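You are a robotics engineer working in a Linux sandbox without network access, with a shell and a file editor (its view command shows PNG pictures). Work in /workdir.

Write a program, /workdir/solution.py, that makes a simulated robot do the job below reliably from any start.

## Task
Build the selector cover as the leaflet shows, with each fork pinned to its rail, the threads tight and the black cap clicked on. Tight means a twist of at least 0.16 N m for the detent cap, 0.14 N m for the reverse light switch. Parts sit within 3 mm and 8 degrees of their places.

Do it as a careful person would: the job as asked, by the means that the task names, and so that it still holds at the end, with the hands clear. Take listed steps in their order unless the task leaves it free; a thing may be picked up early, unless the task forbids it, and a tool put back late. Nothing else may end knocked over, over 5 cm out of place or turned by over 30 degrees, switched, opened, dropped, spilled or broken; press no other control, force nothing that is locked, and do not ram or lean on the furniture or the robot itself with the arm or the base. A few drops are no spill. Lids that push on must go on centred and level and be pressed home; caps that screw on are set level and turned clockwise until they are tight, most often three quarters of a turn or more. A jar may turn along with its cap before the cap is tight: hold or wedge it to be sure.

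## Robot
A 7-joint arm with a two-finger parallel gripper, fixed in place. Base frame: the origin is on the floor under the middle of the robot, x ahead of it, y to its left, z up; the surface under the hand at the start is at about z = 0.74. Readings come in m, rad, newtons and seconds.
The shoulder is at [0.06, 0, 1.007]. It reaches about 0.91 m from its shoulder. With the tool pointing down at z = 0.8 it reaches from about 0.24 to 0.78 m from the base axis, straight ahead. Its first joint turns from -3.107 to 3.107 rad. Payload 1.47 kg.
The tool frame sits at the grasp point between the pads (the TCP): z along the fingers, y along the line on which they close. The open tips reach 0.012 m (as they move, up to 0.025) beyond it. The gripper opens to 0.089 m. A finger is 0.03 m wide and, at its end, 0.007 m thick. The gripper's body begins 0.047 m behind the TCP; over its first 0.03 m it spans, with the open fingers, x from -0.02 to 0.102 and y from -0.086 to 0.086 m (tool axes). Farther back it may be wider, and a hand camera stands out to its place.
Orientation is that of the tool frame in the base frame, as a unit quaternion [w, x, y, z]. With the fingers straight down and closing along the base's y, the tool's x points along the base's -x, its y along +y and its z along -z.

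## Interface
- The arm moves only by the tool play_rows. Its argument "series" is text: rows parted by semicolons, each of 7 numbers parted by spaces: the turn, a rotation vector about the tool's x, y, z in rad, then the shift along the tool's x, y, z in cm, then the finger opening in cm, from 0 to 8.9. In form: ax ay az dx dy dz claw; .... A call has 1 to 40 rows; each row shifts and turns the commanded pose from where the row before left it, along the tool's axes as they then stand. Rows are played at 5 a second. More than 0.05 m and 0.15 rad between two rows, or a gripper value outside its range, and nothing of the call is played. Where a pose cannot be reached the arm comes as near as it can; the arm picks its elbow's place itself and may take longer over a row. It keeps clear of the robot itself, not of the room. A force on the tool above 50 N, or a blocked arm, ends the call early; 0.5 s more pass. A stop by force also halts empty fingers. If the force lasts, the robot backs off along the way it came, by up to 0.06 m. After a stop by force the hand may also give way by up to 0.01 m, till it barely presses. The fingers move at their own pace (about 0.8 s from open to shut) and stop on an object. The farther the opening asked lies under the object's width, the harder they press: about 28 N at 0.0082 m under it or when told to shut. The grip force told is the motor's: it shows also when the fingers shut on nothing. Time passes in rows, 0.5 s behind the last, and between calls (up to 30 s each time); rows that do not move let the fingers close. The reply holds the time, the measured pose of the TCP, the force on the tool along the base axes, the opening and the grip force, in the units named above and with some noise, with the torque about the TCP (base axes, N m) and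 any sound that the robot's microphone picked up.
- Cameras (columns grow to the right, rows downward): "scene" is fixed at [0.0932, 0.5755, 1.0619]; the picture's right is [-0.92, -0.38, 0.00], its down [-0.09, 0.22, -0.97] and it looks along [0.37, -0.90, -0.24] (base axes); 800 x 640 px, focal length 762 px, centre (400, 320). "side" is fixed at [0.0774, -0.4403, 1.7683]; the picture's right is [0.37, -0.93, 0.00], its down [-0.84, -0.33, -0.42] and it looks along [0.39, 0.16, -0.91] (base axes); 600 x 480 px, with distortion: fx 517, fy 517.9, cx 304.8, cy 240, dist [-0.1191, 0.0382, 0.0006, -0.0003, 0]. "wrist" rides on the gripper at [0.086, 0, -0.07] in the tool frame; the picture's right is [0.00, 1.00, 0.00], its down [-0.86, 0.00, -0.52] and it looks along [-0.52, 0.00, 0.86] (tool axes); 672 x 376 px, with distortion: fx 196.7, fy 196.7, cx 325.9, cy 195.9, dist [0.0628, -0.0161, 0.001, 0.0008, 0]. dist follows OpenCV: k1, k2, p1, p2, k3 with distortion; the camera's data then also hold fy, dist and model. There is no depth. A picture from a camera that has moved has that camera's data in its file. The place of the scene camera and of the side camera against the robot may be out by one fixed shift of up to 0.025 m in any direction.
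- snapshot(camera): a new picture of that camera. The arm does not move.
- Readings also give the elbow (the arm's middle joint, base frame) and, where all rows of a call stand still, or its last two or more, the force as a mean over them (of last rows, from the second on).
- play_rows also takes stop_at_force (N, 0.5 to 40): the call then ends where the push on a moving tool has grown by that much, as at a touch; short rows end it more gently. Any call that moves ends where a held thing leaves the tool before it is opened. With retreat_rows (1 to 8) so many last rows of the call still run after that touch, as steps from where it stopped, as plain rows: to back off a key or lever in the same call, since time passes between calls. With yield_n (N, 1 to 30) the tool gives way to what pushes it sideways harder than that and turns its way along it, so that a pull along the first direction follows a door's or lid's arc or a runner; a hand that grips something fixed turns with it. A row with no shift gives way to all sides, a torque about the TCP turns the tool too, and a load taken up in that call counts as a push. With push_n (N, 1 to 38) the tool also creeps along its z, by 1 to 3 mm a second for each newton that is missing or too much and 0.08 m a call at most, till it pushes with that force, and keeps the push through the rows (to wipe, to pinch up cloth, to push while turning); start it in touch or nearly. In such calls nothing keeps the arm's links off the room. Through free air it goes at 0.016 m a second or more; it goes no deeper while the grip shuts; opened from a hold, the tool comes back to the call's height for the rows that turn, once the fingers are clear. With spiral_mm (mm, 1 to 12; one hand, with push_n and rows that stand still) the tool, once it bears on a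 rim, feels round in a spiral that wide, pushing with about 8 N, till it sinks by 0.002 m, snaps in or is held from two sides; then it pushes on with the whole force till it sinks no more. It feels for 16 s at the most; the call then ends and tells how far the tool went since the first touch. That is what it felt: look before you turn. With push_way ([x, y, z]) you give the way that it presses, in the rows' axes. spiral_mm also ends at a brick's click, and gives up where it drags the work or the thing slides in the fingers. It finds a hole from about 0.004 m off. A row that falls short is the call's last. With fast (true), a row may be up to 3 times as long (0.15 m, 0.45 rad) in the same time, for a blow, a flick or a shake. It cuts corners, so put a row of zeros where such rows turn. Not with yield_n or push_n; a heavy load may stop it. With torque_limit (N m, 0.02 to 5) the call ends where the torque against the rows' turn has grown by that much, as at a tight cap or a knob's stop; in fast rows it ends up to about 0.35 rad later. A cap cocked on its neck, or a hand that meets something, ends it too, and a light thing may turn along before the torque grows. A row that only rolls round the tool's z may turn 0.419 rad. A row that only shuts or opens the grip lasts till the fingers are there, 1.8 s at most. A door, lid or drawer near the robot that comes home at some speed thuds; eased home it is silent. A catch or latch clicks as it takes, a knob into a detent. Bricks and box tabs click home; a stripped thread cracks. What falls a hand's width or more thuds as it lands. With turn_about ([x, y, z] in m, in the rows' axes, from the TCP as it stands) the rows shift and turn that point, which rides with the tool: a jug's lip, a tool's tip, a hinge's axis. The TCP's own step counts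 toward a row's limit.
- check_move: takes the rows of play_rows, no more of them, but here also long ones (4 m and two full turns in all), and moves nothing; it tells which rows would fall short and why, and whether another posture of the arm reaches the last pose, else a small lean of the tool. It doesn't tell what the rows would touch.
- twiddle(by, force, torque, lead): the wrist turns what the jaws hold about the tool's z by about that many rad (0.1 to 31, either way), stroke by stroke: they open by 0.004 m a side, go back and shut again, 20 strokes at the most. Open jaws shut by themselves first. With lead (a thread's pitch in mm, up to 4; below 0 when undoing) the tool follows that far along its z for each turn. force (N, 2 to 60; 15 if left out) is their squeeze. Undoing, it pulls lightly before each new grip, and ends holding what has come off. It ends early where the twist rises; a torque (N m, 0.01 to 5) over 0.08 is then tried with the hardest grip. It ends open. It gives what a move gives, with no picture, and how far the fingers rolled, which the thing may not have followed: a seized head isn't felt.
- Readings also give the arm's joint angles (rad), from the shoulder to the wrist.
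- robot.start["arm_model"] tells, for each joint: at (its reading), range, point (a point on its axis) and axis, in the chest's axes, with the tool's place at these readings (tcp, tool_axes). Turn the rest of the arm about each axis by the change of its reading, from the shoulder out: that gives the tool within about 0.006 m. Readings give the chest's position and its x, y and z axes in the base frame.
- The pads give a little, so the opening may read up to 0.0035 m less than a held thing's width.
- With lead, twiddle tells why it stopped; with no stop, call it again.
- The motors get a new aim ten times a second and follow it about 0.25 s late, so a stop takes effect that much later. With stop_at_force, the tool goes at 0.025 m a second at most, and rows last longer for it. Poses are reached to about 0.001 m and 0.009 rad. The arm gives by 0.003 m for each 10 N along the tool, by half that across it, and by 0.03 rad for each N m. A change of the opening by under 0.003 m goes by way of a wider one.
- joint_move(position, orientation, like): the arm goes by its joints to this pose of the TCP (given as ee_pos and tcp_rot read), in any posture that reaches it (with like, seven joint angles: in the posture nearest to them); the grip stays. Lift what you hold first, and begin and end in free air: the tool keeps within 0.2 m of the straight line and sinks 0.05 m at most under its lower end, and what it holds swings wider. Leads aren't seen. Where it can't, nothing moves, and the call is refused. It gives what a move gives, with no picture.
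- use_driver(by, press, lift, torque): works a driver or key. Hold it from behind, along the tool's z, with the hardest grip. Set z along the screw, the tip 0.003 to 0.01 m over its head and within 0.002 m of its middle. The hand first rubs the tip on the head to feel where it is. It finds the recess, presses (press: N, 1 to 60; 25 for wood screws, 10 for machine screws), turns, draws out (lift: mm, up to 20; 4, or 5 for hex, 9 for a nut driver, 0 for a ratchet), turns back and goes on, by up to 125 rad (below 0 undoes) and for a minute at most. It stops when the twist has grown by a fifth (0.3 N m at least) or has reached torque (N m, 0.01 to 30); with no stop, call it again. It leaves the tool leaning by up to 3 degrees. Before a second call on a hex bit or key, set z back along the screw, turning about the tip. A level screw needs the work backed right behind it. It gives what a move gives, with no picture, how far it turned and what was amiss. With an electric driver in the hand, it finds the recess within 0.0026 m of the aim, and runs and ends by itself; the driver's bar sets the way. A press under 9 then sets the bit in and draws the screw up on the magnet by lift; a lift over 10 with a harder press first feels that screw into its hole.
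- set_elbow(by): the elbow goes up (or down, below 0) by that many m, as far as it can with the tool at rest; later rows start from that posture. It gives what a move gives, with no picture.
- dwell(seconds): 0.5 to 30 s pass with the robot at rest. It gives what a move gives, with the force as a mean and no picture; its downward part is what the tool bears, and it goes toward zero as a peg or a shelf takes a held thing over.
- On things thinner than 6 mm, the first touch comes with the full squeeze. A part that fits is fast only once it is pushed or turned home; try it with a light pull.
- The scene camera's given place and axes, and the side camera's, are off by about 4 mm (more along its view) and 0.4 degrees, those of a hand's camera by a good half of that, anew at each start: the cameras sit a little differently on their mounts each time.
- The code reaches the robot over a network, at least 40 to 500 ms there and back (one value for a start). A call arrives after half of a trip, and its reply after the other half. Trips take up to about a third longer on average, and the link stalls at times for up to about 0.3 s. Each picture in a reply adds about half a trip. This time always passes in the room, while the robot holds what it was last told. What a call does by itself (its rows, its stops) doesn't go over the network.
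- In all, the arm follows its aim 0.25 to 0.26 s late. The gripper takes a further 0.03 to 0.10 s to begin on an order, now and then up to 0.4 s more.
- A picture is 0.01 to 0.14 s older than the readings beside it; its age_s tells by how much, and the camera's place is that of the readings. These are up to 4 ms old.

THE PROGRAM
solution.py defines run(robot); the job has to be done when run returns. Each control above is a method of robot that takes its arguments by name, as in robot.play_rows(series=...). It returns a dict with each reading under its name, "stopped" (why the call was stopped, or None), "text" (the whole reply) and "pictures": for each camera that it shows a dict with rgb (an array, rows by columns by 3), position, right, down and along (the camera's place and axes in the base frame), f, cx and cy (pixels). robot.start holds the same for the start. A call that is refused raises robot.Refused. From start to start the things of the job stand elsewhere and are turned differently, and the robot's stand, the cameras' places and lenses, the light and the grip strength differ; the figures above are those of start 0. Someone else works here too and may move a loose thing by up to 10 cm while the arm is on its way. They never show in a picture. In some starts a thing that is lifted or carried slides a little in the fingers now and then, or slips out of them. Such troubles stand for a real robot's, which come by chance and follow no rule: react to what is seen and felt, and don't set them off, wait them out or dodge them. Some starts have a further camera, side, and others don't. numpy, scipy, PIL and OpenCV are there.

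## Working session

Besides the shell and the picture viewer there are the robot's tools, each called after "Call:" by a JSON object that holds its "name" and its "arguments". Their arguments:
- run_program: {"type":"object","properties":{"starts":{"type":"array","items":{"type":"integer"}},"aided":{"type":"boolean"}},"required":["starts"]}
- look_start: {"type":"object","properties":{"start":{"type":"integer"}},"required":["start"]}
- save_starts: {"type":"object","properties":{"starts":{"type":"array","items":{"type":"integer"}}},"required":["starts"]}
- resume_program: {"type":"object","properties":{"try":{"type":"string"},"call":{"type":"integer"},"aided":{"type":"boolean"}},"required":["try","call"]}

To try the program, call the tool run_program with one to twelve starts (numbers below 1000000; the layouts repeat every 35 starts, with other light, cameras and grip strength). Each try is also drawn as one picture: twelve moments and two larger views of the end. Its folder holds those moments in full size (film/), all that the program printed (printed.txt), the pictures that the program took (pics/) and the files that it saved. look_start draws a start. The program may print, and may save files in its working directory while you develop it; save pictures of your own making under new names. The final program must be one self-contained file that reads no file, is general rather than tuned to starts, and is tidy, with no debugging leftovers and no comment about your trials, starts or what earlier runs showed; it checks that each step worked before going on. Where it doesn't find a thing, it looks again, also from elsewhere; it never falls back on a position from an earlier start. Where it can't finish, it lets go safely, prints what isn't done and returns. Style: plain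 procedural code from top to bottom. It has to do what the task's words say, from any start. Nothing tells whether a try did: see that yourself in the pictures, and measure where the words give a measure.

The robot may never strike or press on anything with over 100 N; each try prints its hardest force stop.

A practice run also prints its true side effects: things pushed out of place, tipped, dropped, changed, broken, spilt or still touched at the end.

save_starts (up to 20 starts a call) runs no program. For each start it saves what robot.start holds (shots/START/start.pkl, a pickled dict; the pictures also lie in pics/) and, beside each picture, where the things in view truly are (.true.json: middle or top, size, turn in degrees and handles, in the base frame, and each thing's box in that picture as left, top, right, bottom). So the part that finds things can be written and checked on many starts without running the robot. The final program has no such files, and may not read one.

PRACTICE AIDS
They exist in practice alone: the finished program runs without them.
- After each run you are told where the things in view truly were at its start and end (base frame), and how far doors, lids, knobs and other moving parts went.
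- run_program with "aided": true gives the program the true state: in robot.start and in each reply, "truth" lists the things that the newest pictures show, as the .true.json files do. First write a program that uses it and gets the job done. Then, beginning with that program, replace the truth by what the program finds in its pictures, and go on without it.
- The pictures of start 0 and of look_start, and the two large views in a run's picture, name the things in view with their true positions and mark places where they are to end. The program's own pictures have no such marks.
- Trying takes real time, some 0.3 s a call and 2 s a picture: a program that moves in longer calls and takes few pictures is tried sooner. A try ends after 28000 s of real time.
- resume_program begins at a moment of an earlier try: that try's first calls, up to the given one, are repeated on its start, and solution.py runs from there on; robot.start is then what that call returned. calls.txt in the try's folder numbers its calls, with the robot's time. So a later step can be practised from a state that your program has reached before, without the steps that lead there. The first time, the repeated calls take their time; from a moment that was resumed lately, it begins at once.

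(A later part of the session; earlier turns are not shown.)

```bash
cd /workdir && cat src/j_handling.py
```

```text
# ---------------------------------------------------------------- handling parts

def reach(cell, T):
    if not descend(cell, T):
        raise Setback('the hand met something on its way down')


def descend(cell, T):
    """Lowers the tool straight down to a pose and sets it there exactly; returns False where it touches on the way."""
    over = shifted(T, max(0, cell.aim[2, 3] - T[2, 3]) * Z)
    if max(gap_between(cell.aim, over)) > 0.002:
        move(cell, line(cell.aim, over))
    if play(cell, line(cell.aim, T, 0.004), stop_at_force=3):
        return gap_between(cell.tool, T)[0] < 0.003
    settle(cell, T)
    return True


def withdraw(cell):
    move(cell, line(cell.aim, aloft(cell, chart_of(cell, cell.parts), cell.aim), 0.012))


def holds(cell, width):
    return cell.reply['gripper_force'] > 4 and -0.0035 < cell.reply['grip_width'] - width < 0.003


def shut_on(cell, part, width, squeeze=0.0085):
    set_claw(cell, width - squeeze)
    if not holds(cell, width):
        raise Setback(f'the fingers did not close on the {part.name}')


def take(cell, part, hold, width):
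    """Grips a part with the tool at `hold` in the part's frame; the first time, only if a last look still shows it there."""
    cell.claw, part.misses = width + PLAY, part.misses + 1
    travel(cell, chart_of(cell, cell.parts), part.pose @ hold)
    seen = thing_at(cell, part.name, part.pose)
    others = cell.large + [other for other in cell.parts if other is not part]
    if part.misses == 1 and 0 < fit(cell, [look(cell)], seen, spread(0.5, 1), others, reaches=(2, 1.5)) < 0.3:
        raise Setback(f'the {part.name} is no longer where it was')
    reach(cell, part.pose @ hold)
    shut_on(cell, part, width)
    part.misses = 0


def pick_up(cell, part, plan):
    """Takes a part up; the jaws centre it, but leave it as it lies between the pads."""
    take(cell, part, plan.hold, plan.width)
    miss = inverse(cell.tool) @ part.pose @ plan.hold
    part.in_hand = pose(miss[:3, 3] * [1, 0, 1], turn(turn_of(miss[:3, :3]) * Y)) @ inverse(plan.hold)
    part.width, cell.held = plan.width, part
    forget(cell, part)
    withdraw(cell)


def hanging(cell, views, slide=0, swing=0):
    """Fits the held part in the tool's frame, from where a slide (mm) and a swing (degrees) between the pads would leave it."""
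    part, sag, moved = cell.held, axes_from(Y, -cell.tool[2, :3]), bool(slide or swing)
    errors = [(0.5 + 2 * moved) * MM, (0.5 + 0.3 * moved) * MM, 0.15 * MM, 0.3 * DEG, 0.3 * DEG, (0.7 + 4 * moved) * DEG]
    frame = np.kron(np.eye(2), sag)
    swung = turned(part.in_hand, swing * DEG * Y, (tip_reach(part.width) - 0.005) * Z)
    guess = thing_at(cell, part.name, shifted(swung, slide * MM * sag[:, 0]))
    support = fit(cell, [Record(**vars(view) | {'stated': CAMERA}) for view in views], guess,
                  frame @ np.diag(np.square(errors)) @ frame.T, reaches=(3, 2, 1.5, 1.5))
    guess.evidence = (support - 0.45) * guess.outline / len(views) if support else -np.inf
    return guess


def measure_held(cell):
    """Looks at the held part against two backgrounds; returns the views. A part that has swung far is a setback."""
    part, chart = cell.held, chart_of(cell, cell.parts)
    views = [look(cell)]
    move(cell, line(cell.aim, aloft(cell, chart, cell.aim @ pose(np.array([12, 12, 0]) * MM))))
    views.append(look(cell))
    if not holds(cell, part.width):
        raise Setback(f'the {part.name} is no longer between the fingers')
    steady = hanging(cell, views)
    guesses = [hanging(cell, views, slide) for slide in (2.5, 5, 8)]
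    guesses += [hanging(cell, views, 1, side * swing) for swing in (7, 15, 25, 37, 50, 70) for side in (-1, 1)]
    best = max(guesses, key=lambda guess: guess.evidence)
    before, part.in_hand = part.in_hand, (best if best.evidence > steady.evidence + 35 else steady).pose
    part.pose = cell.tool @ part.in_hand
    if gap_between(before, part.in_hand)[1] > 10 * DEG:
        raise Setback(f'the {part.name} has swung between the fingers')
    return views


def line_up(cell, local):
    """Carries the held part over a pose in the cover's frame and looks at both; returns the tool pose that puts it there."""
    travel(cell, chart_of(cell, cell.parts), cell.cover.pose @ local @ inverse(cell.held.in_hand))
    track_cover(cell, measure_held(cell))
    return cell.cover.pose @ local @ inverse(cell.held.in_hand)


def wiggle(cell, way, force):
    """Presses lightly along a way, feeling around in a widening spiral; returns whether the tool sank."""
    start, angles = cell.tool[:3, 3], np.sqrt(np.arange(61) * 11.0)
    spiral = 0.08 * MM * angles[:, None] * heading(angles) @ axes_from(way, cell.tool[:3, 1]).T
    for first in range(0, 60, 4):
        play(cell, [shifted(cell.aim, by - spiral[first]) for by in spiral[first + 1:first + 5]],
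             push_n=force, push_way=(way @ cell.aim[:3, :3]).tolist())
        if (cell.tool[:3, 3] - start) @ way > 0.002:
            return True
    return False


def sink(cell, T, depth, lift, leeway):
    """Lowers the held part into a hole, feeling around where it is held up; returns whether it got to `lift` over the pose."""
    reach(cell, shifted(T, (depth + 0.004) * Z))
    for _ in range(3):
        feel(cell, (T[2, 3] + (lift if lift > 0.0005 else -0.002) - cell.tool[2, 3]) * Z, 3.5, 0.001)
        if cell.tool[2, 3] - T[2, 3] < lift + leeway:
            return True
        if not wiggle(cell, -Z, 3):
            break
    return False


def let_go(cell):
    part, cell.held = cell.held, None
    part.pose = cell.tool @ part.in_hand
    cell.parts.append(part)
    set_claw(cell, part.width + PLAY)
    withdraw(cell)


def feel(cell, by, force, step=0.0012):
    """Creeps along a shift till the tool is pushed back; returns whether it was."""
    return bool(play(cell, line(cell.aim, shifted(cell.aim, by), step), stop_at_force=force))


def work_in(cell, way, force):
    """Presses along a way, feeling around where the part is held up, till it sinks no more."""
    play(cell, [cell.aim] * 3, push_n=force, spiral_mm=2, push_way=(way @ cell.aim[:3, :3]).tolist())


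def set_down(cell, plan):
    """Puts the held part on a spare place, and lets go where it is felt to bear."""
    part = cell.held
    travel(cell, chart_of(cell, cell.parts), plan.goal @ inverse(part.in_hand))
    measure_held(cell)
    T = plan.goal @ inverse(part.in_hand)
    if plan.end and in_socket(part, plan.goal):
        if not sink(cell, T, 0.016, plan.lift, 0.004):
            raise Setback(f'the {part.name} does not go into its socket')
    elif descend(cell, shifted(T, (plan.lift + 0.006) * Z)):
        feel(cell, -0.009 * Z, 2.5)
    let_go(cell)


def put_aside(cell):
    """Sets the held part down in a way that it can rest, if its grasp allows that, else just as it hangs."""
    part, hold = cell.held, inverse(cell.held.in_hand)
    grip = Record(**vars(cell.grips[part.name][0]) | dict(holds=hold[None, None], costs=np.zeros(1), width=part.width, closing=hold[:3, 1]))
    grip.closing = unit(np.cross(grip.axis, np.cross(grip.closing, grip.axis)))
    here, spares = Record(costs=np.zeros(1), holds=hold[None], widths=[part.width]), spare_poses(cell, part)
    plans = [transfer(here, station(cell, part, [T], 0.005, [grip])) for T in spares]
    spot = clear_spots(cell, part)[0][0]
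    tool = pose(spot + 0.027 * Z, turn(bearing(spot - SHOULDER) * Z) @ DOWN)
    hangs = shifted(tool @ part.in_hand, max(0, spot[2] - apply(tool @ part.in_hand, part.shape.corners)[:, 2].min()) * Z)
    set_down(cell, min(plans + [Record(cost=12, goal=hangs, lift=0, end=None)], key=lambda plan: plan.cost))


def search_offsets(first, second):
    """Sideways shifts at which to try a fit again."""
    return [radius * MM * (np.cos(angle) * first + np.sin(angle) * second) for radius, angle in
            [(0, 0), (0, 0)] + [(0.9, k * np.pi / 2) for k in (0, 2, 1, 3)] + [(1.7, k * np.pi / 2 + 0.8) for k in (0, 2, 1, 3)]]


def lower_in(cell, step, plan):
    local = inverse(cell.cover.pose) @ plan.goal
    for _ in range(3):
        if sink(cell, line_up(cell, local), step.depth, plan.lift, step.leeway):
            return let_go(cell)
    raise Setback(f'the {step.name} does not go into its seat')


def poke(cell, part, spot, way, distance, force):
    """Pushes a part at a spot with the shut fingers for a distance; returns how much of that is left."""
    level = abs(way[2]) < 0.5
    spins = (90, 270) if level else np.arange(0, 360, 15)
    axes = np.array([cell.cover.pose[:3, :3] @ turn(spin * DEG * Z) @ turn(tilt * DEG * Y) @ DOWN for spin in spins for tilt in (0, -8, 8, -16, 16)])
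    tips = (hand_points(0)[0] - tip_reach(0) * Z) @ axes.transpose(0, 2, 1)
    leads = np.where(np.linalg.norm(np.cross(tips, way), axis=2) < (0.013 if level else 0.007), tips @ way, -1).max(1)
    tools = pose(spot - np.outer(leads, way) - tip_reach(0) * axes[..., 2], axes)[:, None]
    others = chart_of(cell, [other for other in cell.parts if other is not part])
    costs = sum(pose_costs(cell, others, shifted(tools, along * way), 0)[0] for along in (-0.005, distance))
    if not np.isfinite(costs).any():
        raise Setback(f'there is no room to push the {part.name}')
    T, cell.claw = tools[costs.argmin(), 0], 0.0
    travel(cell, chart_of(cell, cell.parts), shifted(T, -0.005 * way))
    reach(cell, shifted(T, -0.005 * way))
    feel(cell, (distance + 0.009 + 0.0004 * force) * way, force, 0.002)
    for _ in range(2):
        if (cell.tool[:3, 3] - T[:3, 3]) @ way < distance - 0.003:
            work_in(cell, way, min(force, 8))
    left = distance - (cell.tool[:3, 3] - T[:3, 3]) @ way
    move(cell, line(cell.aim, shifted(cell.aim, -0.004 * way)))
    withdraw(cell)
    return max(left, 0)


def recover(cell):
    """After a setback: frees the hand and lifts it clear, looks for what it has lost, and shuns the pose that it was sent to."""
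    cell.shunned.append(cell.target)
    lost = cell.held and not holds(cell, cell.held.width)
    if lost:
        cell.held = None
    if not cell.held:
        set_claw(cell, max(cell.claw, cell.reply['grip_width'] + PLAY))
    below = cell.tool[:3, 3] * [1, 1, 0] + (TABLE + 0.02) * Z
    withdraw(cell)
    if cell.cover.lost:
        refind_cover(cell)
    if lost:
        refresh(cell, close_views(cell, below, 4, 0.19), below, 0.14)
    if cell.held:
        put_aside(cell)
```

```bash
cd /workdir && cat src/k_building.py
```

```text
# ---------------------------------------------------------------- the rails

RAIL_OUT, RAIL_IN = -0.134, -0.073


def clear_corridor(cell, seat):
    """Sets aside the loose parts that stand in the way of a rail."""
    point = apply(seat, -0.09 * Y)
    refresh(cell, close_views(cell, point * [1, 1, 0] + (TABLE + 0.015) * Z, 3, 0.18), point, 0.13)
    for _ in range(8):
        for part in [part for part in cell.parts if not part.placed]:
            x, y, z = apply(inverse(seat) @ part.pose, part.shape.edges[:, 0]).T
            if np.any((z > -0.014) & (y > -0.17) & (y < 0) & (abs(x) < np.where(y > -0.13, 0.03, 0.016))):
                break
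        else:
            return
        part = closely_seen(cell, part.name, middle_of(part))
        if part:
            start = station(cell, part, [part.pose])
            plan = min((transfer(start, spare) for spare in spare_stations(cell, part)), key=lambda plan: plan.cost, default=None)
            if not plan or np.isinf(plan.cost):
                raise Setback(f'the {part.name} cannot be taken out of the way of the rail')
            pick_up(cell, part, plan)
            set_down(cell, plan)


def slide_in(cell, step, plan):
    """Feeds the held rail through the front post and its fork, as far as the fingers have room."""
    local, chart = inverse(cell.cover.pose) @ plan.goal, chart_of(cell, cell.parts)
    line_up(cell, shifted(local, -RAIL_OUT * Y))
    T, way = cell.cover.pose @ local @ inverse(cell.held.in_hand), cell.cover.pose[:3, 1]
    travel(cell, chart, T)
    reach(cell, T)
    lengths = np.arange(RAIL_IN - RAIL_OUT, 0.09, 0.001)
    clear = rise(chart.near, shifted(T, np.outer(lengths, way)), np.vstack(hand_points(round((plan.width + PLAY) / MM)))) < 0
    length = lengths[max(np.argmin(np.append(clear, False)) - 1, 0)]
    for offset in search_offsets(Z, cell.cover.pose[:3, 0]):
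        gone = (cell.tool[:3, 3] - T[:3, 3]) @ way
        move(cell, line(cell.aim, shifted(cell.aim, offset)))
        if not feel(cell, (length - gone) * way, 7, 0.0015):
            return let_go(cell)
        gone = (cell.tool[:3, 3] - T[:3, 3]) @ way
        move(cell, line(cell.aim, shifted(T, (gone - 0.004) * way)))
    if gone > 0.05:
        return let_go(cell)
    move(cell, line(cell.aim, T, 0.004))
    raise Setback('the rail does not go through its fork')


def roll_of(part, seat):
    """How far a rail is rolled from having its pin hole upright."""
    hole = seat[:3, :3].T @ part.pose[:3, 2]
    return wrap(2 * np.arctan2(hole[0], hole[2])) / 2


def home_rail(cell, step, part, seat):
    """Turns a rail that sticks in the cover till its pin hole stands upright, then pushes it home."""
    roll, out = roll_of(part, seat), -(inverse(seat) @ part.pose)[1, 3]
    square = seat @ pose(-out * Y)
    if abs(roll) > 18 * DEG:
        poses = [square @ pose(0 * Y, turn(angle * Y)) for angle in (roll, roll - np.clip(roll, -45 * DEG, 45 * DEG))]
        shaft = station(cell, part, poses, grips=cell.grips['rail'][:1])
        plan = transfer(shaft, shaft)
        if np.isinf(plan.cost):
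            raise Setback('there is no room to turn the rail')
        part.pose = poses[0]
        take(cell, part, plan.hold, plan.width)
        part.pose = poses[1]
        move(cell, spaced(lambda f: turned(cell.aim, f * turn_of(poses[1][:3, :3] @ poses[0][:3, :3].T), seat[:3, 3]), 0.01, 0.08))
    elif abs(roll) > 4 * DEG and not hasattr(part, 'squared'):
        head = station(cell, part, [square], grips=cell.grips['rail'][-1:])
        plan = transfer(head, head)
        if np.isinf(plan.cost):
            raise Setback('there is no room to square the rail')
        part.pose = square
        take(cell, part, plan.hold, plan.width)
        part.squared = True
    elif out > 0.0012:
        out = poke(cell, part, apply(part.pose, -0.0248 * Y) - 0.004 * Z, seat[:3, 1], out, 7)
        part.pose = seat @ pose(-out * Y, turn(roll * Y))
        return False
    else:
        return True
    set_claw(cell, plan.width + PLAY)
    withdraw(cell)
    return False


# ---------------------------------------------------------------- the threads

PITCH = 0.0015


def stroke_of(cell, part, low):
    """The longest clockwise stroke for which there is room, down to the pose `low`: its first hold and its angle."""
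    grip = cell.grips[part.name][0]
    leans = [0, 1, 23, 2, 22]
    few = Record(**vars(grip) | dict(holds=grip.holds[leans][:, [0, 2, 3]]))
    poses = [part.pose, low]
    costs, holds, _ = turn_costs(cell, charts_with(cell, part, poses), poses, few, 24)
    step, options = 24 // grip.turns, []
    for lean, depth in np.ndindex(costs.shape[1:]):
        for first in range(0, 24, step):
            run = costs[(first - np.arange(24)) % 24, lean, depth]
            length = min(np.argmin(np.append(np.isfinite(run), False)) - 1, 21) // step * step
            if length > 1:
                options.append((run[:length + 1].mean() + 20 / length + 3 * (lean > 0) - 0.3 * depth, first, lean, depth, length))
    if not options:
        raise Setback(f'there is no room to turn the {part.name}')
    _, first, lean, depth, length = min(options)
    return holds[first, lean, depth], length * 15 * DEG


def twist(cell, axis, angle, sink, row, **options):
    """Turns the tool clockwise about an upright axis, sinking as it goes; returns the angle reached and any stop."""
    before, start = cell.reply['joint angles'][6], cell.tool
    stop = play(cell, spaced(lambda f: shifted(turned(cell.aim, -f * angle * Z, axis), -f * sink * Z), 0.02, row), **options)
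    reached, rolled = -turn_of(cell.tool[:3, :3] @ start[:3, :3].T)[2], cell.reply['joint angles'][6] - before
    return reached + 2 * np.pi * round((rolled - reached) / (2 * np.pi)), stop


def torque_about(cell, axis):
    reply = cell.robot.dwell(seconds=0.5)
    return reply['wrist_torque'][2] + np.cross(cell.tool[:3, 3] - axis, reply['force'])[2]


def tighten(cell, axis, angle, enough, width):
    """Turns on in small steps till the twist is enough or the stroke ends, then opens; returns the highest twist held."""
    torques, highest = [0, 0], 0
    while len(torques) * 0.035 < angle and highest < enough:
        move(cell, [turned(cell.aim, -0.035 * Z, axis)])
        torques.append(torque_about(cell, axis))
        highest = max(highest, np.mean(torques[-3:]))
    set_claw(cell, width + PLAY)
    return highest - np.mean([torque_about(cell, axis) for _ in range(6)])


def screw_down(cell, step, part, seat):
    """Runs a threaded part down stroke by stroke, then tightens it and measures the twist."""
    high, grip, axis = (inverse(seat) @ part.pose)[2, 3], cell.grips[part.name][0], seat[:3, 3]
    if part.twist > step.twist + 0.015 and high < 0.002:
        return True
    low = pose(axis, turn(bearing(part.pose[:3, 0]) * Z))
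    part.pose = shifted(low, high * Z)
    hold, angle = stroke_of(cell, part, low)
    take(cell, part, hold, grip.width)
    facet, used = 2 * np.pi / grip.turns, 0
    for _ in range(int(30 / angle) + 2):
        sink = np.clip(high, 0, PITCH * (angle - used) / (2 * np.pi))
        reached, stop = twist(cell, axis, angle - used, sink + 0.0003, 0.14, torque_limit=0.09)
        high -= sink * reached / (angle - used)
        part.pose = shifted(turned(low, -(used + reached) * Z, axis), high * Z)
        back = facet * np.floor((used + reached) / facet + 0.15)
        used += reached - back
        set_claw(cell, grip.width + PLAY)
        twist(cell, axis, -back, 0, 0.42, fast=True)
        settle(cell, shifted(turned(low, -used * Z, axis), high * Z) @ hold)
        shut_on(cell, part, grip.width)
        if stop:
            break
    start = cell.tool
    part.twist = tighten(cell, axis, min(angle - used, 1.6), step.twist + 0.07, grip.width)
    part.pose = turned(part.pose, turn_of(cell.tool[:3, :3] @ start[:3, :3].T) * Z, axis)
    withdraw(cell)
    return False


# ---------------------------------------------------------------- the other seats

def press_home(cell, step, part, seat):
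    """Presses a part down that has not sunk to its seat, or that has yet to click."""
    high = (inverse(seat) @ part.pose)[2, 3]
    if high < 0.0013 and (part.name != 'breather' or cell.clicks):
        return True
    if not step.press:
        part.placed = False
        raise Setback(f'the {part.name} does not lie in its seat')
    poke(cell, part, apply(seat, (high + part.shape.corners[:, 2].max()) * Z), -Z, high, step.press)
    return False


# ---------------------------------------------------------------- the job

def step_of(name, place, depth, **details):
    """A step: the part, its seat in the cover's frame, and how deep it goes in (mm).

    `slack` is how far short of the seat the fingers may let go, `leeway` how far short it may stop, and
    `thread` how far it stands over its seat before it is screwed down.
    """
    axes = turn(np.pi / 2 * Y) if name == 'interlock' else np.eye(3)
    usual = dict(slack=0, leeway=0.0015, thread=0, press=0, enter=lower_in, finish=press_home)
    return Record(name=name, seat=pose(np.array(place) * MM, axes), depth=depth * MM, **usual | details)


def leaflet_steps():
    sides = (-34, 34)
    return [step_of('big fork', (-34, -11, 27.6), 4), step_of('small fork', (34, -11, 27.6), 4),
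            *[step_of('rail', (x, -62, 40), 0, enter=slide_in, finish=home_rail) for x in sides],
            *[step_of('pin', (x, -21, 29.4), 23, slack=0.012, leeway=0.004, press=12) for x in sides],
            step_of('interlock', (-27, -53, 39.7), 20),
            *[step_of('plunger', (x, 50, 44.5), 18, slack=0.008, leeway=0.004, press=5) for x in sides],
            *[step_of('spring', (x, 50, 72.3), 11, slack=0.005, leeway=0.003, press=3) for x in sides],
            *[step_of('cap', (x, 50, 54), 30, thread=0.005, twist=0.16, finish=screw_down) for x in sides],
            step_of('switch', (-90, -38, 20), 6, thread=0.004, twist=0.14, finish=screw_down),
            step_of('breather', (90, -38, 26.7), 9, leeway=0.004, press=22)]


def goals_of(cell, step, part):
    """The stations at which a step's part can be handed over to the cover."""
    seat = cell.cover.pose @ shifted(step.seat, step.thread * Z)
    if step.name == 'rail':
        return [station(cell, part, [seat @ pose(RAIL_OUT * Y), seat @ pose(RAIL_IN * Y)])]
    ends = [seat] + [seat @ turned(pose(), np.pi * X, part.shape.middle)] * (step.name in ('spring', 'interlock'))
    return [station(cell, part, [T], step.slack) for T in ends]


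def bring(cell, step):
    """Moves a step's part into the cover and returns it, or to a spare place on its way there."""
    if step.name == 'rail':
        clear_corridor(cell, cell.cover.pose @ step.seat)
    part = locate(cell, step.name)
    goals = goals_of(cell, step, part)
    plan = next_move(cell, part, goals)
    if np.isinf(plan.cost):
        part.misses += 1
        raise Setback(f'there is no way to grip the {step.name}')
    pick_up(cell, part, plan)
    if not any(plan.end is goal for goal in goals):
        return set_down(cell, plan)
    step.enter(cell, step, plan)
    part.placed = True
    if (inverse(cell.cover.pose @ step.seat) @ part.pose)[2, 2] < 0:
        part.pose = part.pose @ turned(pose(), np.pi * (Y if step.name == 'rail' else X), part.shape.middle)
    return part


def stances_in(step, part, seat, wide):
    """Poses in which a part that was put in may stand; `wide` adds the unlikely ones."""
    if step.name == 'rail':
        return [part.pose @ pose(y * MM * Y, turn(roll * Y)) for y in range(-48 if wide else -4, 9, 4) for roll in (0, np.pi / 2)]
    highs = np.arange(0, (step.depth if wide else part.pose[2, 3] - seat[2, 3]) + 0.004, 0.0025)
    poses = [pose(seat[:3, 3] + high * Z, part.pose[:3, :3]) for high in highs]
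    leans = [lean * DEG * heading(way * DEG) for lean in (12, 28) for way in np.arange(0, 360, 60)] * wide
    return poses + [turned(T, lean, T[:3, 3]) for T in poses[::2] for lean in leans]


def inspect(cell, step, part):
    """Finds how a part that was put in stands in the cover; a setback if it is not in line with its seat."""
    others, axis = cell.large + [other for other in cell.parts if other is not part], 1 if step.name == 'rail' else 2
    for wide in (False, True):
        views = close_views(cell, part.pose[:3, 3] if step.name == 'rail' else middle_of(part), 2 + 2 * wide)
        track_cover(cell, views)
        seat = cell.cover.pose @ step.seat
        guesses = [thing_at(cell, part.name, T) for T in [part.pose] + stances_in(step, part, seat, wide)]
        supports = [fit(cell, views, guess, spread(1.5, 3), others, reaches=(3, 2, 1.5, 1.5)) for guess in guesses]
        found = guesses[np.argmax(supports)].pose
        off = inverse(seat) @ found
        aside = np.delete(apply(off, part.shape.middle) - part.shape.middle, axis)
        if max(supports) > 0.4 and np.linalg.norm(aside) < 0.0025 and off[axis, axis] > np.cos(7 * DEG):
            part.pose = found
            return seat
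    part.pose, part.placed = found, False
    raise Setback(f'the {part.name} is not in line with its seat')


def carry_out(cell, step):
    """Works at one step of the leaflet till it is seen to be done."""
    part, cell.shunned = None, []
    for _ in range(30):
        try:
            if cell.upset:
                recover(cell)
            cell.upset = False
            if not (part and part.placed):
                part = bring(cell, step)
            if part and step.finish(cell, step, part, inspect(cell, step, part)):
                return
        except Setback as setback:
            print(f'{step.name}: {setback}')
            cell.upset = True
            if len(cell.shunned) > 8:
                break
    raise Setback(f'the {step.name} could not be fitted')


def get_bearings(cell):
    for phase in (0, 0.27, -0.27):
        try:
            return find_fixtures(cell, phase)
        except Setback as setback:
            print(f'Looking again: {setback}')
    raise Setback('the cover and the things around it could not be found')


def stand_clear(cell):
    """Sets down what is still in the hand, and lifts the hand."""
    for _ in range(4):
        try:
            if cell.held or cell.upset:
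                recover(cell)
            break
        except Setback as setback:
            print(f'Letting go: {setback}')
    play(cell, line(cell.aim, shifted(cell.aim, 0.05 * Z)))


def connect(robot):
    cell = Record(robot=robot, model=robot.start['arm_model'], shapes=all_shapes(), mount=np.eye(4), clarity=1, claw=WIDE, in_step=True,
                  held=None, clicks=0, upset=False, shunned=[], parts=[], leads=[], boards=[], large=[], clutter=np.uint16(0))
    cell.grips = {name: grips_of(cell, name) for name in COUNTS}
    note(cell, robot.start, tool_of(robot.start))
    return cell


def run(robot):
    cell, steps = connect(robot), leaflet_steps()
    try:
        get_bearings(cell)
        survey(cell)
        while steps:
            carry_out(cell, steps[0])
            steps.pop(0)
    except Setback as setback:
        print(f'Stopped: {setback}. Not done: {", ".join(step.name for step in steps)}.')
    stand_clear(cell)
```

```bash
cd /workdir && cat dev/w.py dev/env.py dev/env2.py dev/env3.py dev/t5.py dev/sum.sh dev/lg.sh dev/ed.py; df -h . | tail -1; ls runs | wc -l; du -sh runs
```

```text
# ---- dev wrapper (logging, state saving, resume)
import pickle,time,resource,traceback,os,warnings,builtins
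np.set_printoptions(precision=2,suppress=True,linewidth=200)
G=Record(tmax=2700,calls=0,pics=0,cell=None,depth=0,truth=None,looks=[])
def L(*a):
    t=G.cell.reply['t'] if G.cell else 0
    with open('log.txt','a') as f: builtins.print('%d %.0f %.0f'%(G.calls,t,time.process_time()),' '*G.depth,*a,file=f)
warnings.showwarning=lambda m,*a,**k:L('WARN',m,''.join(traceback.format_stack()[-6:-2]))
class Cap(BaseException): pass
G.nosight=0
def print(*a):
    L('PRINT',*a)
    G.nosight+='is in sight' in str(a[0])
    if G.nosight>=1 and 'is in sight' in str(a[0]): raise Cap('no sight')
    if 'Stopped' in str(a[0]): builtins.print(*a)
class Spy:
    def __init__(s,r): s.r=r;s.start=r.start;s.Refused=r.Refused
    def __getattr__(s,n):
        f=getattr(s.r,n)
        def g(**k):
            G.calls+=1
            if G.cell and G.cell.reply['t']>G.tmax: raise Cap('time')
            try: r=f(**k)
            except s.Refused as e: L('REFUSED',n,str(e)[:200]);raise
            if n=='snapshot':
                G.pics+=1;p=r['pictures']['wrist'];G.looks.append(({k:v for k,v in p.items() if k!='rgb'},G.cell.reply['grip_width'],G.cell.reply['t']))
                if 'truth' in r: G.truth=r['truth']
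            h=[l for l in r['text'].splitlines() if 'heard' in l or 'left the' in l]
            if h: L('HEARD',h)
            return r
        return g
def P(T): return '%s r%s'%(T[:3,3]*1000,turn_of(T[:3,:3])/DEG)
def PW(T): return '%s tilt %.0f'%((T[:3,3]*1000).round(0),np.arccos(np.clip(T[2,2],-1,1))/DEG)
def show(v):
    if isinstance(v,Record):
        if hasattr(v,'seat'): return 'step:'+v.name
        if hasattr(v,'shape'): return '<%s %s m%.2f>'%(v.name,PW(v.pose),v.merit)
        if hasattr(v,'hold'): return '<plan c%.1f lift %.1f hold %s>'%(v.cost,v.lift*1000,P(inverse(v.hold)))
        return ''
    if isinstance(v,np.ndarray): return PW(v) if v.shape==(4,4) else str(v*1000) if v.shape==(3,) else ''
    if isinstance(v,float): return '%.4f'%v
    if isinstance(v,tuple): return '('+', '.join(map(show,v))+')'
    return str(v) if isinstance(v,(str,int,bool,np.bool_)) else ''
def spy(name,post=None,quiet=False):
    f=globals()[name]
    def g(*a,**k):
        if not quiet: L(name,*[s for s in map(show,a[1:]) if s])
        G.depth+=1
        try: r=f(*a,**k)
        finally: G.depth-=1
        m=post(r,*a) if post else show(r)
        if m: L(name,'->',m)
        return r
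    globals()[name]=g
def offs(cell,step,part): return P(inverse(cell.cover.pose@step.seat)@part.pose)
for n in 'locate pick_up set_down put_aside lower_in slide_in poke recover clear_corridor home_rail screw_down press_home refind_cover'.split(): spy(n)
spy('next_move',quiet=True);spy('stroke_of',lambda r,*a:'%s %.0f deg'%(P(inverse(r[0])),r[1]/DEG),True)
spy('twist',lambda r,c,*a:'%.2f %s tq %s F %s z %.1f w %.1f gf %.0f'%(r[0],(r[1] or '')[:30],c.reply['wrist_torque'][2],c.reply['force'],c.tool[2,3]*1000,c.reply['grip_width']*1000,c.reply['gripper_force']) if a[1]>0 else '',True)
TQ=[];_tq=torque_about
def torque_about(c,a): TQ.append(_tq(c,a));return TQ[-1]
def _t(r,*a): m='%.3f %s'%(r,[int(100*t) for t in TQ]);TQ.clear();return m
spy('tighten',_t,True)
spy('survey',lambda r,c,*a:'missing %s leads %d mem %d'%(missing(c),len(c.leads),resource.getrusage(0).ru_maxrss/1e3))
spy('find_fixtures',lambda r,c,*a:'mount %s cover %s clarity %.2f'%(c.mount[:3,3]*1000,P(c.cover.pose),c.clarity))
spy('inspect',lambda r,c,s,p:offs(c,s,p),True)
spy('shut_on',lambda r,c,p,*a:'w %.1f f %.0f F %s'%(c.reply['grip_width']*1000,c.reply['gripper_force'],c.reply['force']) if G.depth<1 or not hasattr(p,'placed') or not p.placed else '',True)
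spy('feel',lambda r,c,*a:'%s tool %s F %s'%(r,apply(inverse(c.cover.pose),c.tool[:3,3])*1000,np.array(c.reply['force'])@c.cover.pose[:3,:3]),True)
_mh=measure_held;_hg=hanging;G.hyp=[];G.held=[]
TN={'big fork':'big shift fork','small fork':'small shift fork','rail':'selector rail','pin':'fork pin','plunger':'detent plunger','spring':'detent spring','interlock':'interlock plunger','cap':'detent cap','switch':'reverse light switch','breather':'breather cap'}
def hanging(c,v,*a):
    g=_hg(c,v,*a);G.hyp.append((g.evidence,a));return g
def true_of(p,T):
    m=apply(T,p.shape.middle);ts=[t for t in (G.truth or []) if t['name']==TN[p.name] and 'centre' in t]
    return min(ts,key=lambda t:np.linalg.norm(t['centre']-m)) if ts else None
def measure_held(cell):
    p=cell.held;a=p.in_hand;G.hyp=[]
    try: return _mh(cell)
    finally:
        b=p.in_hand;m=p.shape.middle;t=true_of(p,cell.tool@b)
        if G.hyp:
            e,h=max(G.hyp[1:]);G.held.append(dict(call=G.calls,pics=G.pics,name=p.name,before=a,after=b,width=p.width,tool=cell.tool,truth=t,hyp=G.hyp))
            L('held d',((apply(b,m)-apply(a,m))*1000).round(1),'sw %.1f'%(turn_of(b[:3,:3]@a[:3,:3].T)[1]/DEG),'ev %.0f alt %+.0f'%(G.hyp[0][0],e-G.hyp[0][0]),h,
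              *(['TRUE',((apply(inverse(cell.tool),np.array(t['centre']))-apply(b,m))*1000).round(1),'tilt',t.get('tilt'),'vs %.0f'%(np.arccos(np.clip((cell.tool@b)[2,2],-1,1))/DEG)] if t else []))
G.wig=[];WIG=1
def _w(r,c,*a):
    m='%s n%d %s'%(r,len(G.wig),np.array(G.wig[-WIG:]).round(1).tolist());G.wig=[];return m
spy('wiggle',_w,True)
_mc=move_cover
def move_cover(cell,T):
    d,a=gap_between(T,cell.cover.pose)
    if d>0.0005 or a>0.4*DEG: L('cover moved',P(inverse(cell.cover.pose)@T))
    _mc(cell,T)
_play=play
def play(cell,poses,**o):
    s=_play(cell,poses,**o)
    if 'push_n' in o and 'spiral_mm' not in o: G.wig.append([*apply(inverse(cell.cover.pose),cell.tool[:3,3])*1000,*np.array(cell.reply['force'])@cell.cover.pose[:3,:3]])
    if 'spiral_mm' in o: L('F',cell.reply['force'])
    if 'spiral_mm' in o: L('SPIRAL',apply(inverse(cell.cover.pose),cell.tool[:3,3])*1000,[l for l in cell.reply['text'].splitlines() if 'spiral' in l or 'touch' in l],s)
    elif s and not('torque_limit' in o): L('STOP',s[:60],'F',cell.reply['force'],'left %.1f'%(gap_between(cell.tool,poses[-1])[0]*1000))
    return s
_route=route
def route(cell,chart,goal):
    try: return _route(cell,chart,goal)
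    except Setback: L('NOROUTE',stance_of(cell.aim),stance_of(goal));raise
def dump(cell,name,**k):
    d={a:b for a,b in vars(cell).items() if a not in('robot','shapes','grips','places','overviews')}
    class Pk(pickle.Pickler):
        def persistent_id(s,o):
            for n,sh in cell.shapes.items():
                if o is sh: return n
    import gzip
    with gzip.open(name,'wb',1) as f: Pk(f).dump(dict(cell=d,places=np.float32(cell.places),calls=G.calls,pics=G.pics,**k))
def undump(cell,name):
    import gzip
    class Un(pickle.Unpickler):
        def persistent_load(s,n): return cell.shapes[n]
    D=Un(gzip.open(name)).load();vars(cell).update(D['cell']);cell.overviews=[];cell.places=np.float64(D['places']);return D
_connect=connect
def connect(robot):
    G.cell=cell=_connect(Spy(robot))
    if RESUME:
        D=undump(cell,RESUME);[vars(p).update(vars(thing_at(cell,p.name,p.pose))|vars(p)) for p in cell.parts];G.calls,G.pics=D['calls'],D['pics']
        globals()['leaflet_steps']=lambda f=leaflet_steps:f()[D['done']:]
        G.done=D['done'];globals()['find_fixtures']=lambda *c:None;sv=survey
        def once(c,*a): globals()['survey']=sv
        globals()['survey']=once
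    return cell
G.done=0
_gb=get_bearings
def get_bearings(c): _gb(c);G.nfix=len(G.looks)
_co=carry_out
def carry_out(cell,step):
    if G.done==0 and not RESUME: pickle.dump(dict(looks=G.looks,n=G.nfix,clarity=cell.clarity,mount=cell.mount,fix={t.name:t.pose for t in cell.large+cell.boards},bench=cell.bench),open('survey0.pkl','wb'))
    dump(cell,'state%d.gz'%G.done,done=G.done);L('=== STEP',G.done,step.name)
    if G.done>=STOP_AT: raise Setback('dev stop')
    _co(cell,step);G.done+=1
_run=run
def run(robot):
    try: _run(robot)
    except Cap as e: L('PRINT CAP',e);builtins.print('CAP',e)
    except Exception: L(traceback.format_exc());builtins.print('CRASH')
    pickle.dump(G.held,open('held.pkl','wb'));pickle.dump(G.looks,open('looks.pkl','wb'));L('END mem',resource.getrusage(0).ru_maxrss/1e3)
import sys,glob,json,pickle,time,os
sys.path.insert(0,'/workdir');sys.path.insert(0,'/workdir/dev')
for _f in sorted(glob.glob('/workdir/src/*.py')): exec(compile(open(_f).read(),_f,'exec'))
np.set_printoptions(precision=4,suppress=True,linewidth=200)
from tools_montage import montage
from tools_truth import truth
import cam as _cam
def pkview(path,opening=0.0887):
    r=pickle.load(open(path,'rb')); return view_of(list(r['pictures'].values())[0],opening)
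def fview(path,opening=0.0887): return view_of(_cam.load(path),opening)
def survey(s):
    d=pickle.load(open(f'/workdir/runs/008_start{s}/survey.pkl','rb'))
    fs=sorted(glob.glob(f'/workdir/runs/008_start{s}/pics/*wrist.png'))[1:]
    out=[]
    for f,(tag,p,_,_,claw) in zip(fs,d['views']):
        p=dict(p);p['rgb']=cv2.imread(f)[:,:,::-1];v=view_of(p,0.0887);v.tag=tag;out.append(v)
    return out
def overlay(cell,view,things,scale=3,pad=15,others=(),box_=None,col=(0,0,255),draw=True):
    px=np.vstack([pixels_of(cell,view,apply(t.pose,t.shape.corners)) for t in things])
    h,w=view.rgb.shape[:2]
    x0,y0=np.clip(px.min(0)-pad,0,[w-2,h-2]).astype(int);x1,y1=np.clip(px.max(0)+pad,[x0+2,y0+2],[w,h]).astype(int)
    if box_: x0,y0,x1,y1=box_
    im=cv2.resize(np.ascontiguousarray(view.rgb[y0:y1,x0:x1,::-1]),None,fx=scale,fy=scale,interpolation=cv2.INTER_CUBIC)
    for t in things if draw else []:
        idx=seen_edges(cell,view,t,[o for o in list(things)+list(others) if o is not t])
        if not len(idx): continue
        p=pixels_of(cell,view,apply(t.pose,t.shape.edges[idx,0]))
        for u in ((p-[x0,y0]+0.5)*scale-0.5).round().astype(int):
            if 0<=u[0]<im.shape[1] and 0<=u[1]<im.shape[0]: im[u[1]:u[1]+1+(scale>3),u[0]:u[0]+1+(scale>3)]=col
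    return im
def flat(x,y,yaw,z=0.74): return pose([x,y,z],turn(yaw*Z))
def mounts(): return pickle.load(open('/workdir/tmp/mounts.pkl','rb'))
exec(open('/workdir/dev/env.py').read())
def load(s):
    d=sorted(glob.glob(f'/workdir/runs/*_start{s}/survey.pkl')+glob.glob(f'/workdir/runs/02[89]_start{s}/survey0.pkl'))[-1];D=pickle.load(open(d,'rb'))
    fs=sorted(glob.glob(os.path.dirname(d)+'/pics/*wrist.png'))[1:];V=[]
    for f,(p,w,t) in zip(fs,D['looks']):
        p=dict(p);p['rgb']=cv2.imread(f)[:,:,::-1];v=view_of(p,w,D['mount']);v.t=t;V.append(v)
    return D,V
NAMES={'big shift fork':'big fork','small shift fork':'small fork','selector rail':'rail','fork pin':'pin','detent plunger':'plunger','detent spring':'spring','interlock plunger':'interlock','detent cap':'cap','reverse light switch':'switch','breather cap':'breather','selector cover':'cover'}
SHAPES=all_shapes()
def mock(s,views=True):
    D,V=load(s);st=pickle.load(open(f'/workdir/shots/{s%35}/start.pkl','rb'))
    cell=Record(clarity=D.get('clarity',1),shunned=[],model=st['arm_model'],claw=WIDE,mount=D['mount'],shapes=SHAPES,held=None,clicks=0,in_step=True,parts=[],bench=D['bench'],phantoms=[],leads=[])
    note(cell,st,tool_of(st));F={n:thing_at(cell,n,T) for n,T in D['fix'].items()}
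    cell.cover=F['cover'];cell.large=[F['cover'],F['leaflet']];cell.boards=[F['left board'],F['right board']]
    cell.bench=find_bench(cell,V[:D['n']-5]);cell.places,cell.clutter=map_bench(cell,V[:D['n']-5])
    return cell,V[D['n']:]
exec(open('/workdir/dev/env2.py').read())
import gzip
GR={}
def undump(name,shapes=SHAPES):
    class Un(pickle.Unpickler):
        def persistent_load(s,n): return shapes[n]
    return Un(gzip.open(name)).load()
def rdir(r): return '/workdir/runs/'+r.replace('_','_start')
def state(r,k,grips=False):
    D=undump(rdir(r)+f'/state{k}.gz');cell=Record(**dict(dict(shunned=[],upset=False,clarity=1.0),**D['cell']));cell.shapes=SHAPES;cell.places=np.float64(D['places'])
    if grips:
        if not GR: GR.update({n:grips_of(cell,n) for n in COUNTS})
        cell.grips=GR
    return cell
def run_views(r,lo,hi,mount=np.eye(4)):
    run=rdir(r);L=pickle.load(open(run+'/looks.pkl','rb'))
    snaps=[int(l.split()[0]) for l in open(run+'/calls.txt') if 'snapshot' in l]
    fs=sorted(glob.glob(run+'/pics/*wrist.png'),key=lambda f:int(f.split('/')[-1].split('_')[0]))[-len(snaps):]
    V=[]
    for c,f,(p,w,t) in zip(snaps,fs,L):
        if lo<=c<=hi:
            p=dict(p);p['rgb']=cv2.imread(f)[:,:,::-1];v=view_of(p,w,mount);v.call=c;V.append(v)
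    return V
exec(open('/workdir/dev/env2.py').read())
ims=[];lab=[];os.makedirs('/workdir/tmp/found',exist_ok=True)
for s in map(int,sys.argv[1:]):
    cell,V=mock(s);t2=time.time();T=truth(s%35);msg=[];big=cell.large
    found,patches=find_parts(cell,V,cell.places,[n for n,c in COUNTS.items() for _ in range(c)],big)
    t3=time.time()
    pickle.dump([(f.name,f.pose,f.merit) for f in found],open(f'/workdir/tmp/found/{s}.pkl','wb'))
    for t in T:
        name=NAMES.get(t['name'])
        if name in(None,'cover'): continue
        c=[(np.linalg.norm(middle_of(th)-t['centre']),th) for th in found if th.name==name]
        d,th=min(c,key=lambda x:x[0]) if c else (1,None)
        tilt=np.arccos(th.pose[2,2])/DEG if th else 0
        ok=d<(0.005 if name=='rail' else 0.003) and (abs(tilt-t['tilt'])<(25 if name=='spring' else 10) or name=='interlock' or (name=='spring' and tilt>160) or (name=='rail' and abs(180-tilt-t['tilt'])<10))
        if ok: continue
        R=turn(t['yaw']*DEG*Z)@(turn(np.pi/2*Y) if name=='interlock' else np.eye(3));u=thing_at(cell,name,pose(np.array(t['centre'])-R@SHAPES[name].middle,R));weigh(cell,V,u,big,spread(3,12))
        near=nearest_views(cell,V,np.array(t['centre']),4,big)
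        msg.append('\n    %s tilt %d/%d d %.0f m %.2f | true m %.2f'%(name,t['tilt'],tilt,d*1000,th.merit if th else 0,u.merit))
        for v in near[:2]:
            px=pixels_of(cell,v,np.array(t['centre']));x,y=np.clip(px-45,0,[672-90,376-90]).astype(int)
            ims.append(overlay(cell,v,[th if d<0.03 else u],2,box_=(x,y,x+90,y+90),draw=d<0.03));lab.append('%d %s'%(s,name))
    print(s,len(V),'t %.1f'%(t3-t2),'left',sum(len(p.places)>4 for p in patches),'low',[(f.name,round(float(f.merit),2)) for f in found if f.merit<0.5],''.join(msg),flush=True)
if ims: montage(ims,8,'/workdir/tmp/m%s.png'%sys.argv[1],labels=lab)
#!/bin/bash
# usage: sum.sh RUNNUMBER : setbacks and ends of all starts of a run
for d in $(ls -d /workdir/runs/$1_start* | sort -V); do echo "## ${d##*/} $(grep -c '=== STEP' $d/log.txt) steps, $(tail -1 $d/log.txt | cut -c1-60) tw $(grep -o 'tighten -> [0-9.-]*' $d/log.txt | cut -c12-15 | tr '\n' ' ')"
grep -E "PRINT|Error|left the|thud|crack|REFUSED|NOROUTE|WARN" $d/log.txt | grep -v Stopped | sed -E 's/ +/ /g; s/^([0-9]+) [0-9]+ [0-9]+ /\1 /; s/PRINT //' | awk '{k=$0; sub(/^[0-9]+ /,"",k); if(!(k in n)){o[++c]=k; f[k]=$1}; n[k]++} END{for(i=1;i<=c;i++) print "   " f[o[i]], substr(o[i],1,110), (n[o[i]]>1?"x" n[o[i]]:"")}'; done
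#!/bin/bash
# usage: lg.sh RUNDIRPREFIX [from-step] [maxlines] : compact log
d=$(ls -d /workdir/runs/$1 | tail -1)
sed -n "/=== STEP ${2:-0} /,\$p" $d/log.txt | grep -v -E "held d|press_home -> |home_rail step|press_home step|screw_down step|-> False$|locate [a-z ]*$|lower_in|slide_in" | sed -E 's/stopped in row [0-9]*: the force on the tool changed by as m[a-z ]*/force /; s/ +/ /g; s/\[ /[/g; s/pick_up <.*/pick_up/; s/\. / /g' | cut -c1-140 | head -${3:-80}
import glob,re
def sub(a,b,n=1):
    hits=[f for f in sorted(glob.glob('/workdir/src/*.py'))+['/workdir/dev/w.py'] if a in open(f).read()]
    assert len(hits)==1,(a[:60],hits); s=open(hits[0]).read(); assert s.count(a)==n,(a[:60],s.count(a)); open(hits[0],'w').write(s.replace(a,b))
def put(code,after=None):
    """replace the function(s) of the same name, or insert after the named function"""
    for fn in re.split(r'\n\n\n(?=def |@)',code.strip('\n')):
        name=re.search(r'def (\w+)',fn).group(1)
        for key in (name,after):
            pat=re.compile(r'^(@cache\n)?def %s\(.*?(?=\n\n\n|\n?\Z)'%key,re.S|re.M)
            hits=[f for f in sorted(glob.glob('/workdir/src/*.py')) if pat.search(open(f).read())]
            if hits:
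                s=open(hits[0]).read();m=pat.search(s)
                s=s[:m.start()]+fn+s[m.end():] if key==name else s[:m.end()]+'\n\n\n'+fn+s[m.end():]
                open(hits[0],'w').write(s);break
        else: raise Exception('no place for '+name)
        after=name
def drop(name):
    pat=re.compile(r'\n\n\n(@cache\n)?def %s\(.*?(?=\n\n\n|\n?\Z)'%name,re.S)
    f=[f for f in sorted(glob.glob('/workdir/src/*.py')) if pat.search(open(f).read())][0]
    s=open(f).read();open(f,'w').write(pat.sub('',s,1))
/dev/vda        252G  4.7G   77G   6% /
92
3.1G	runs
```

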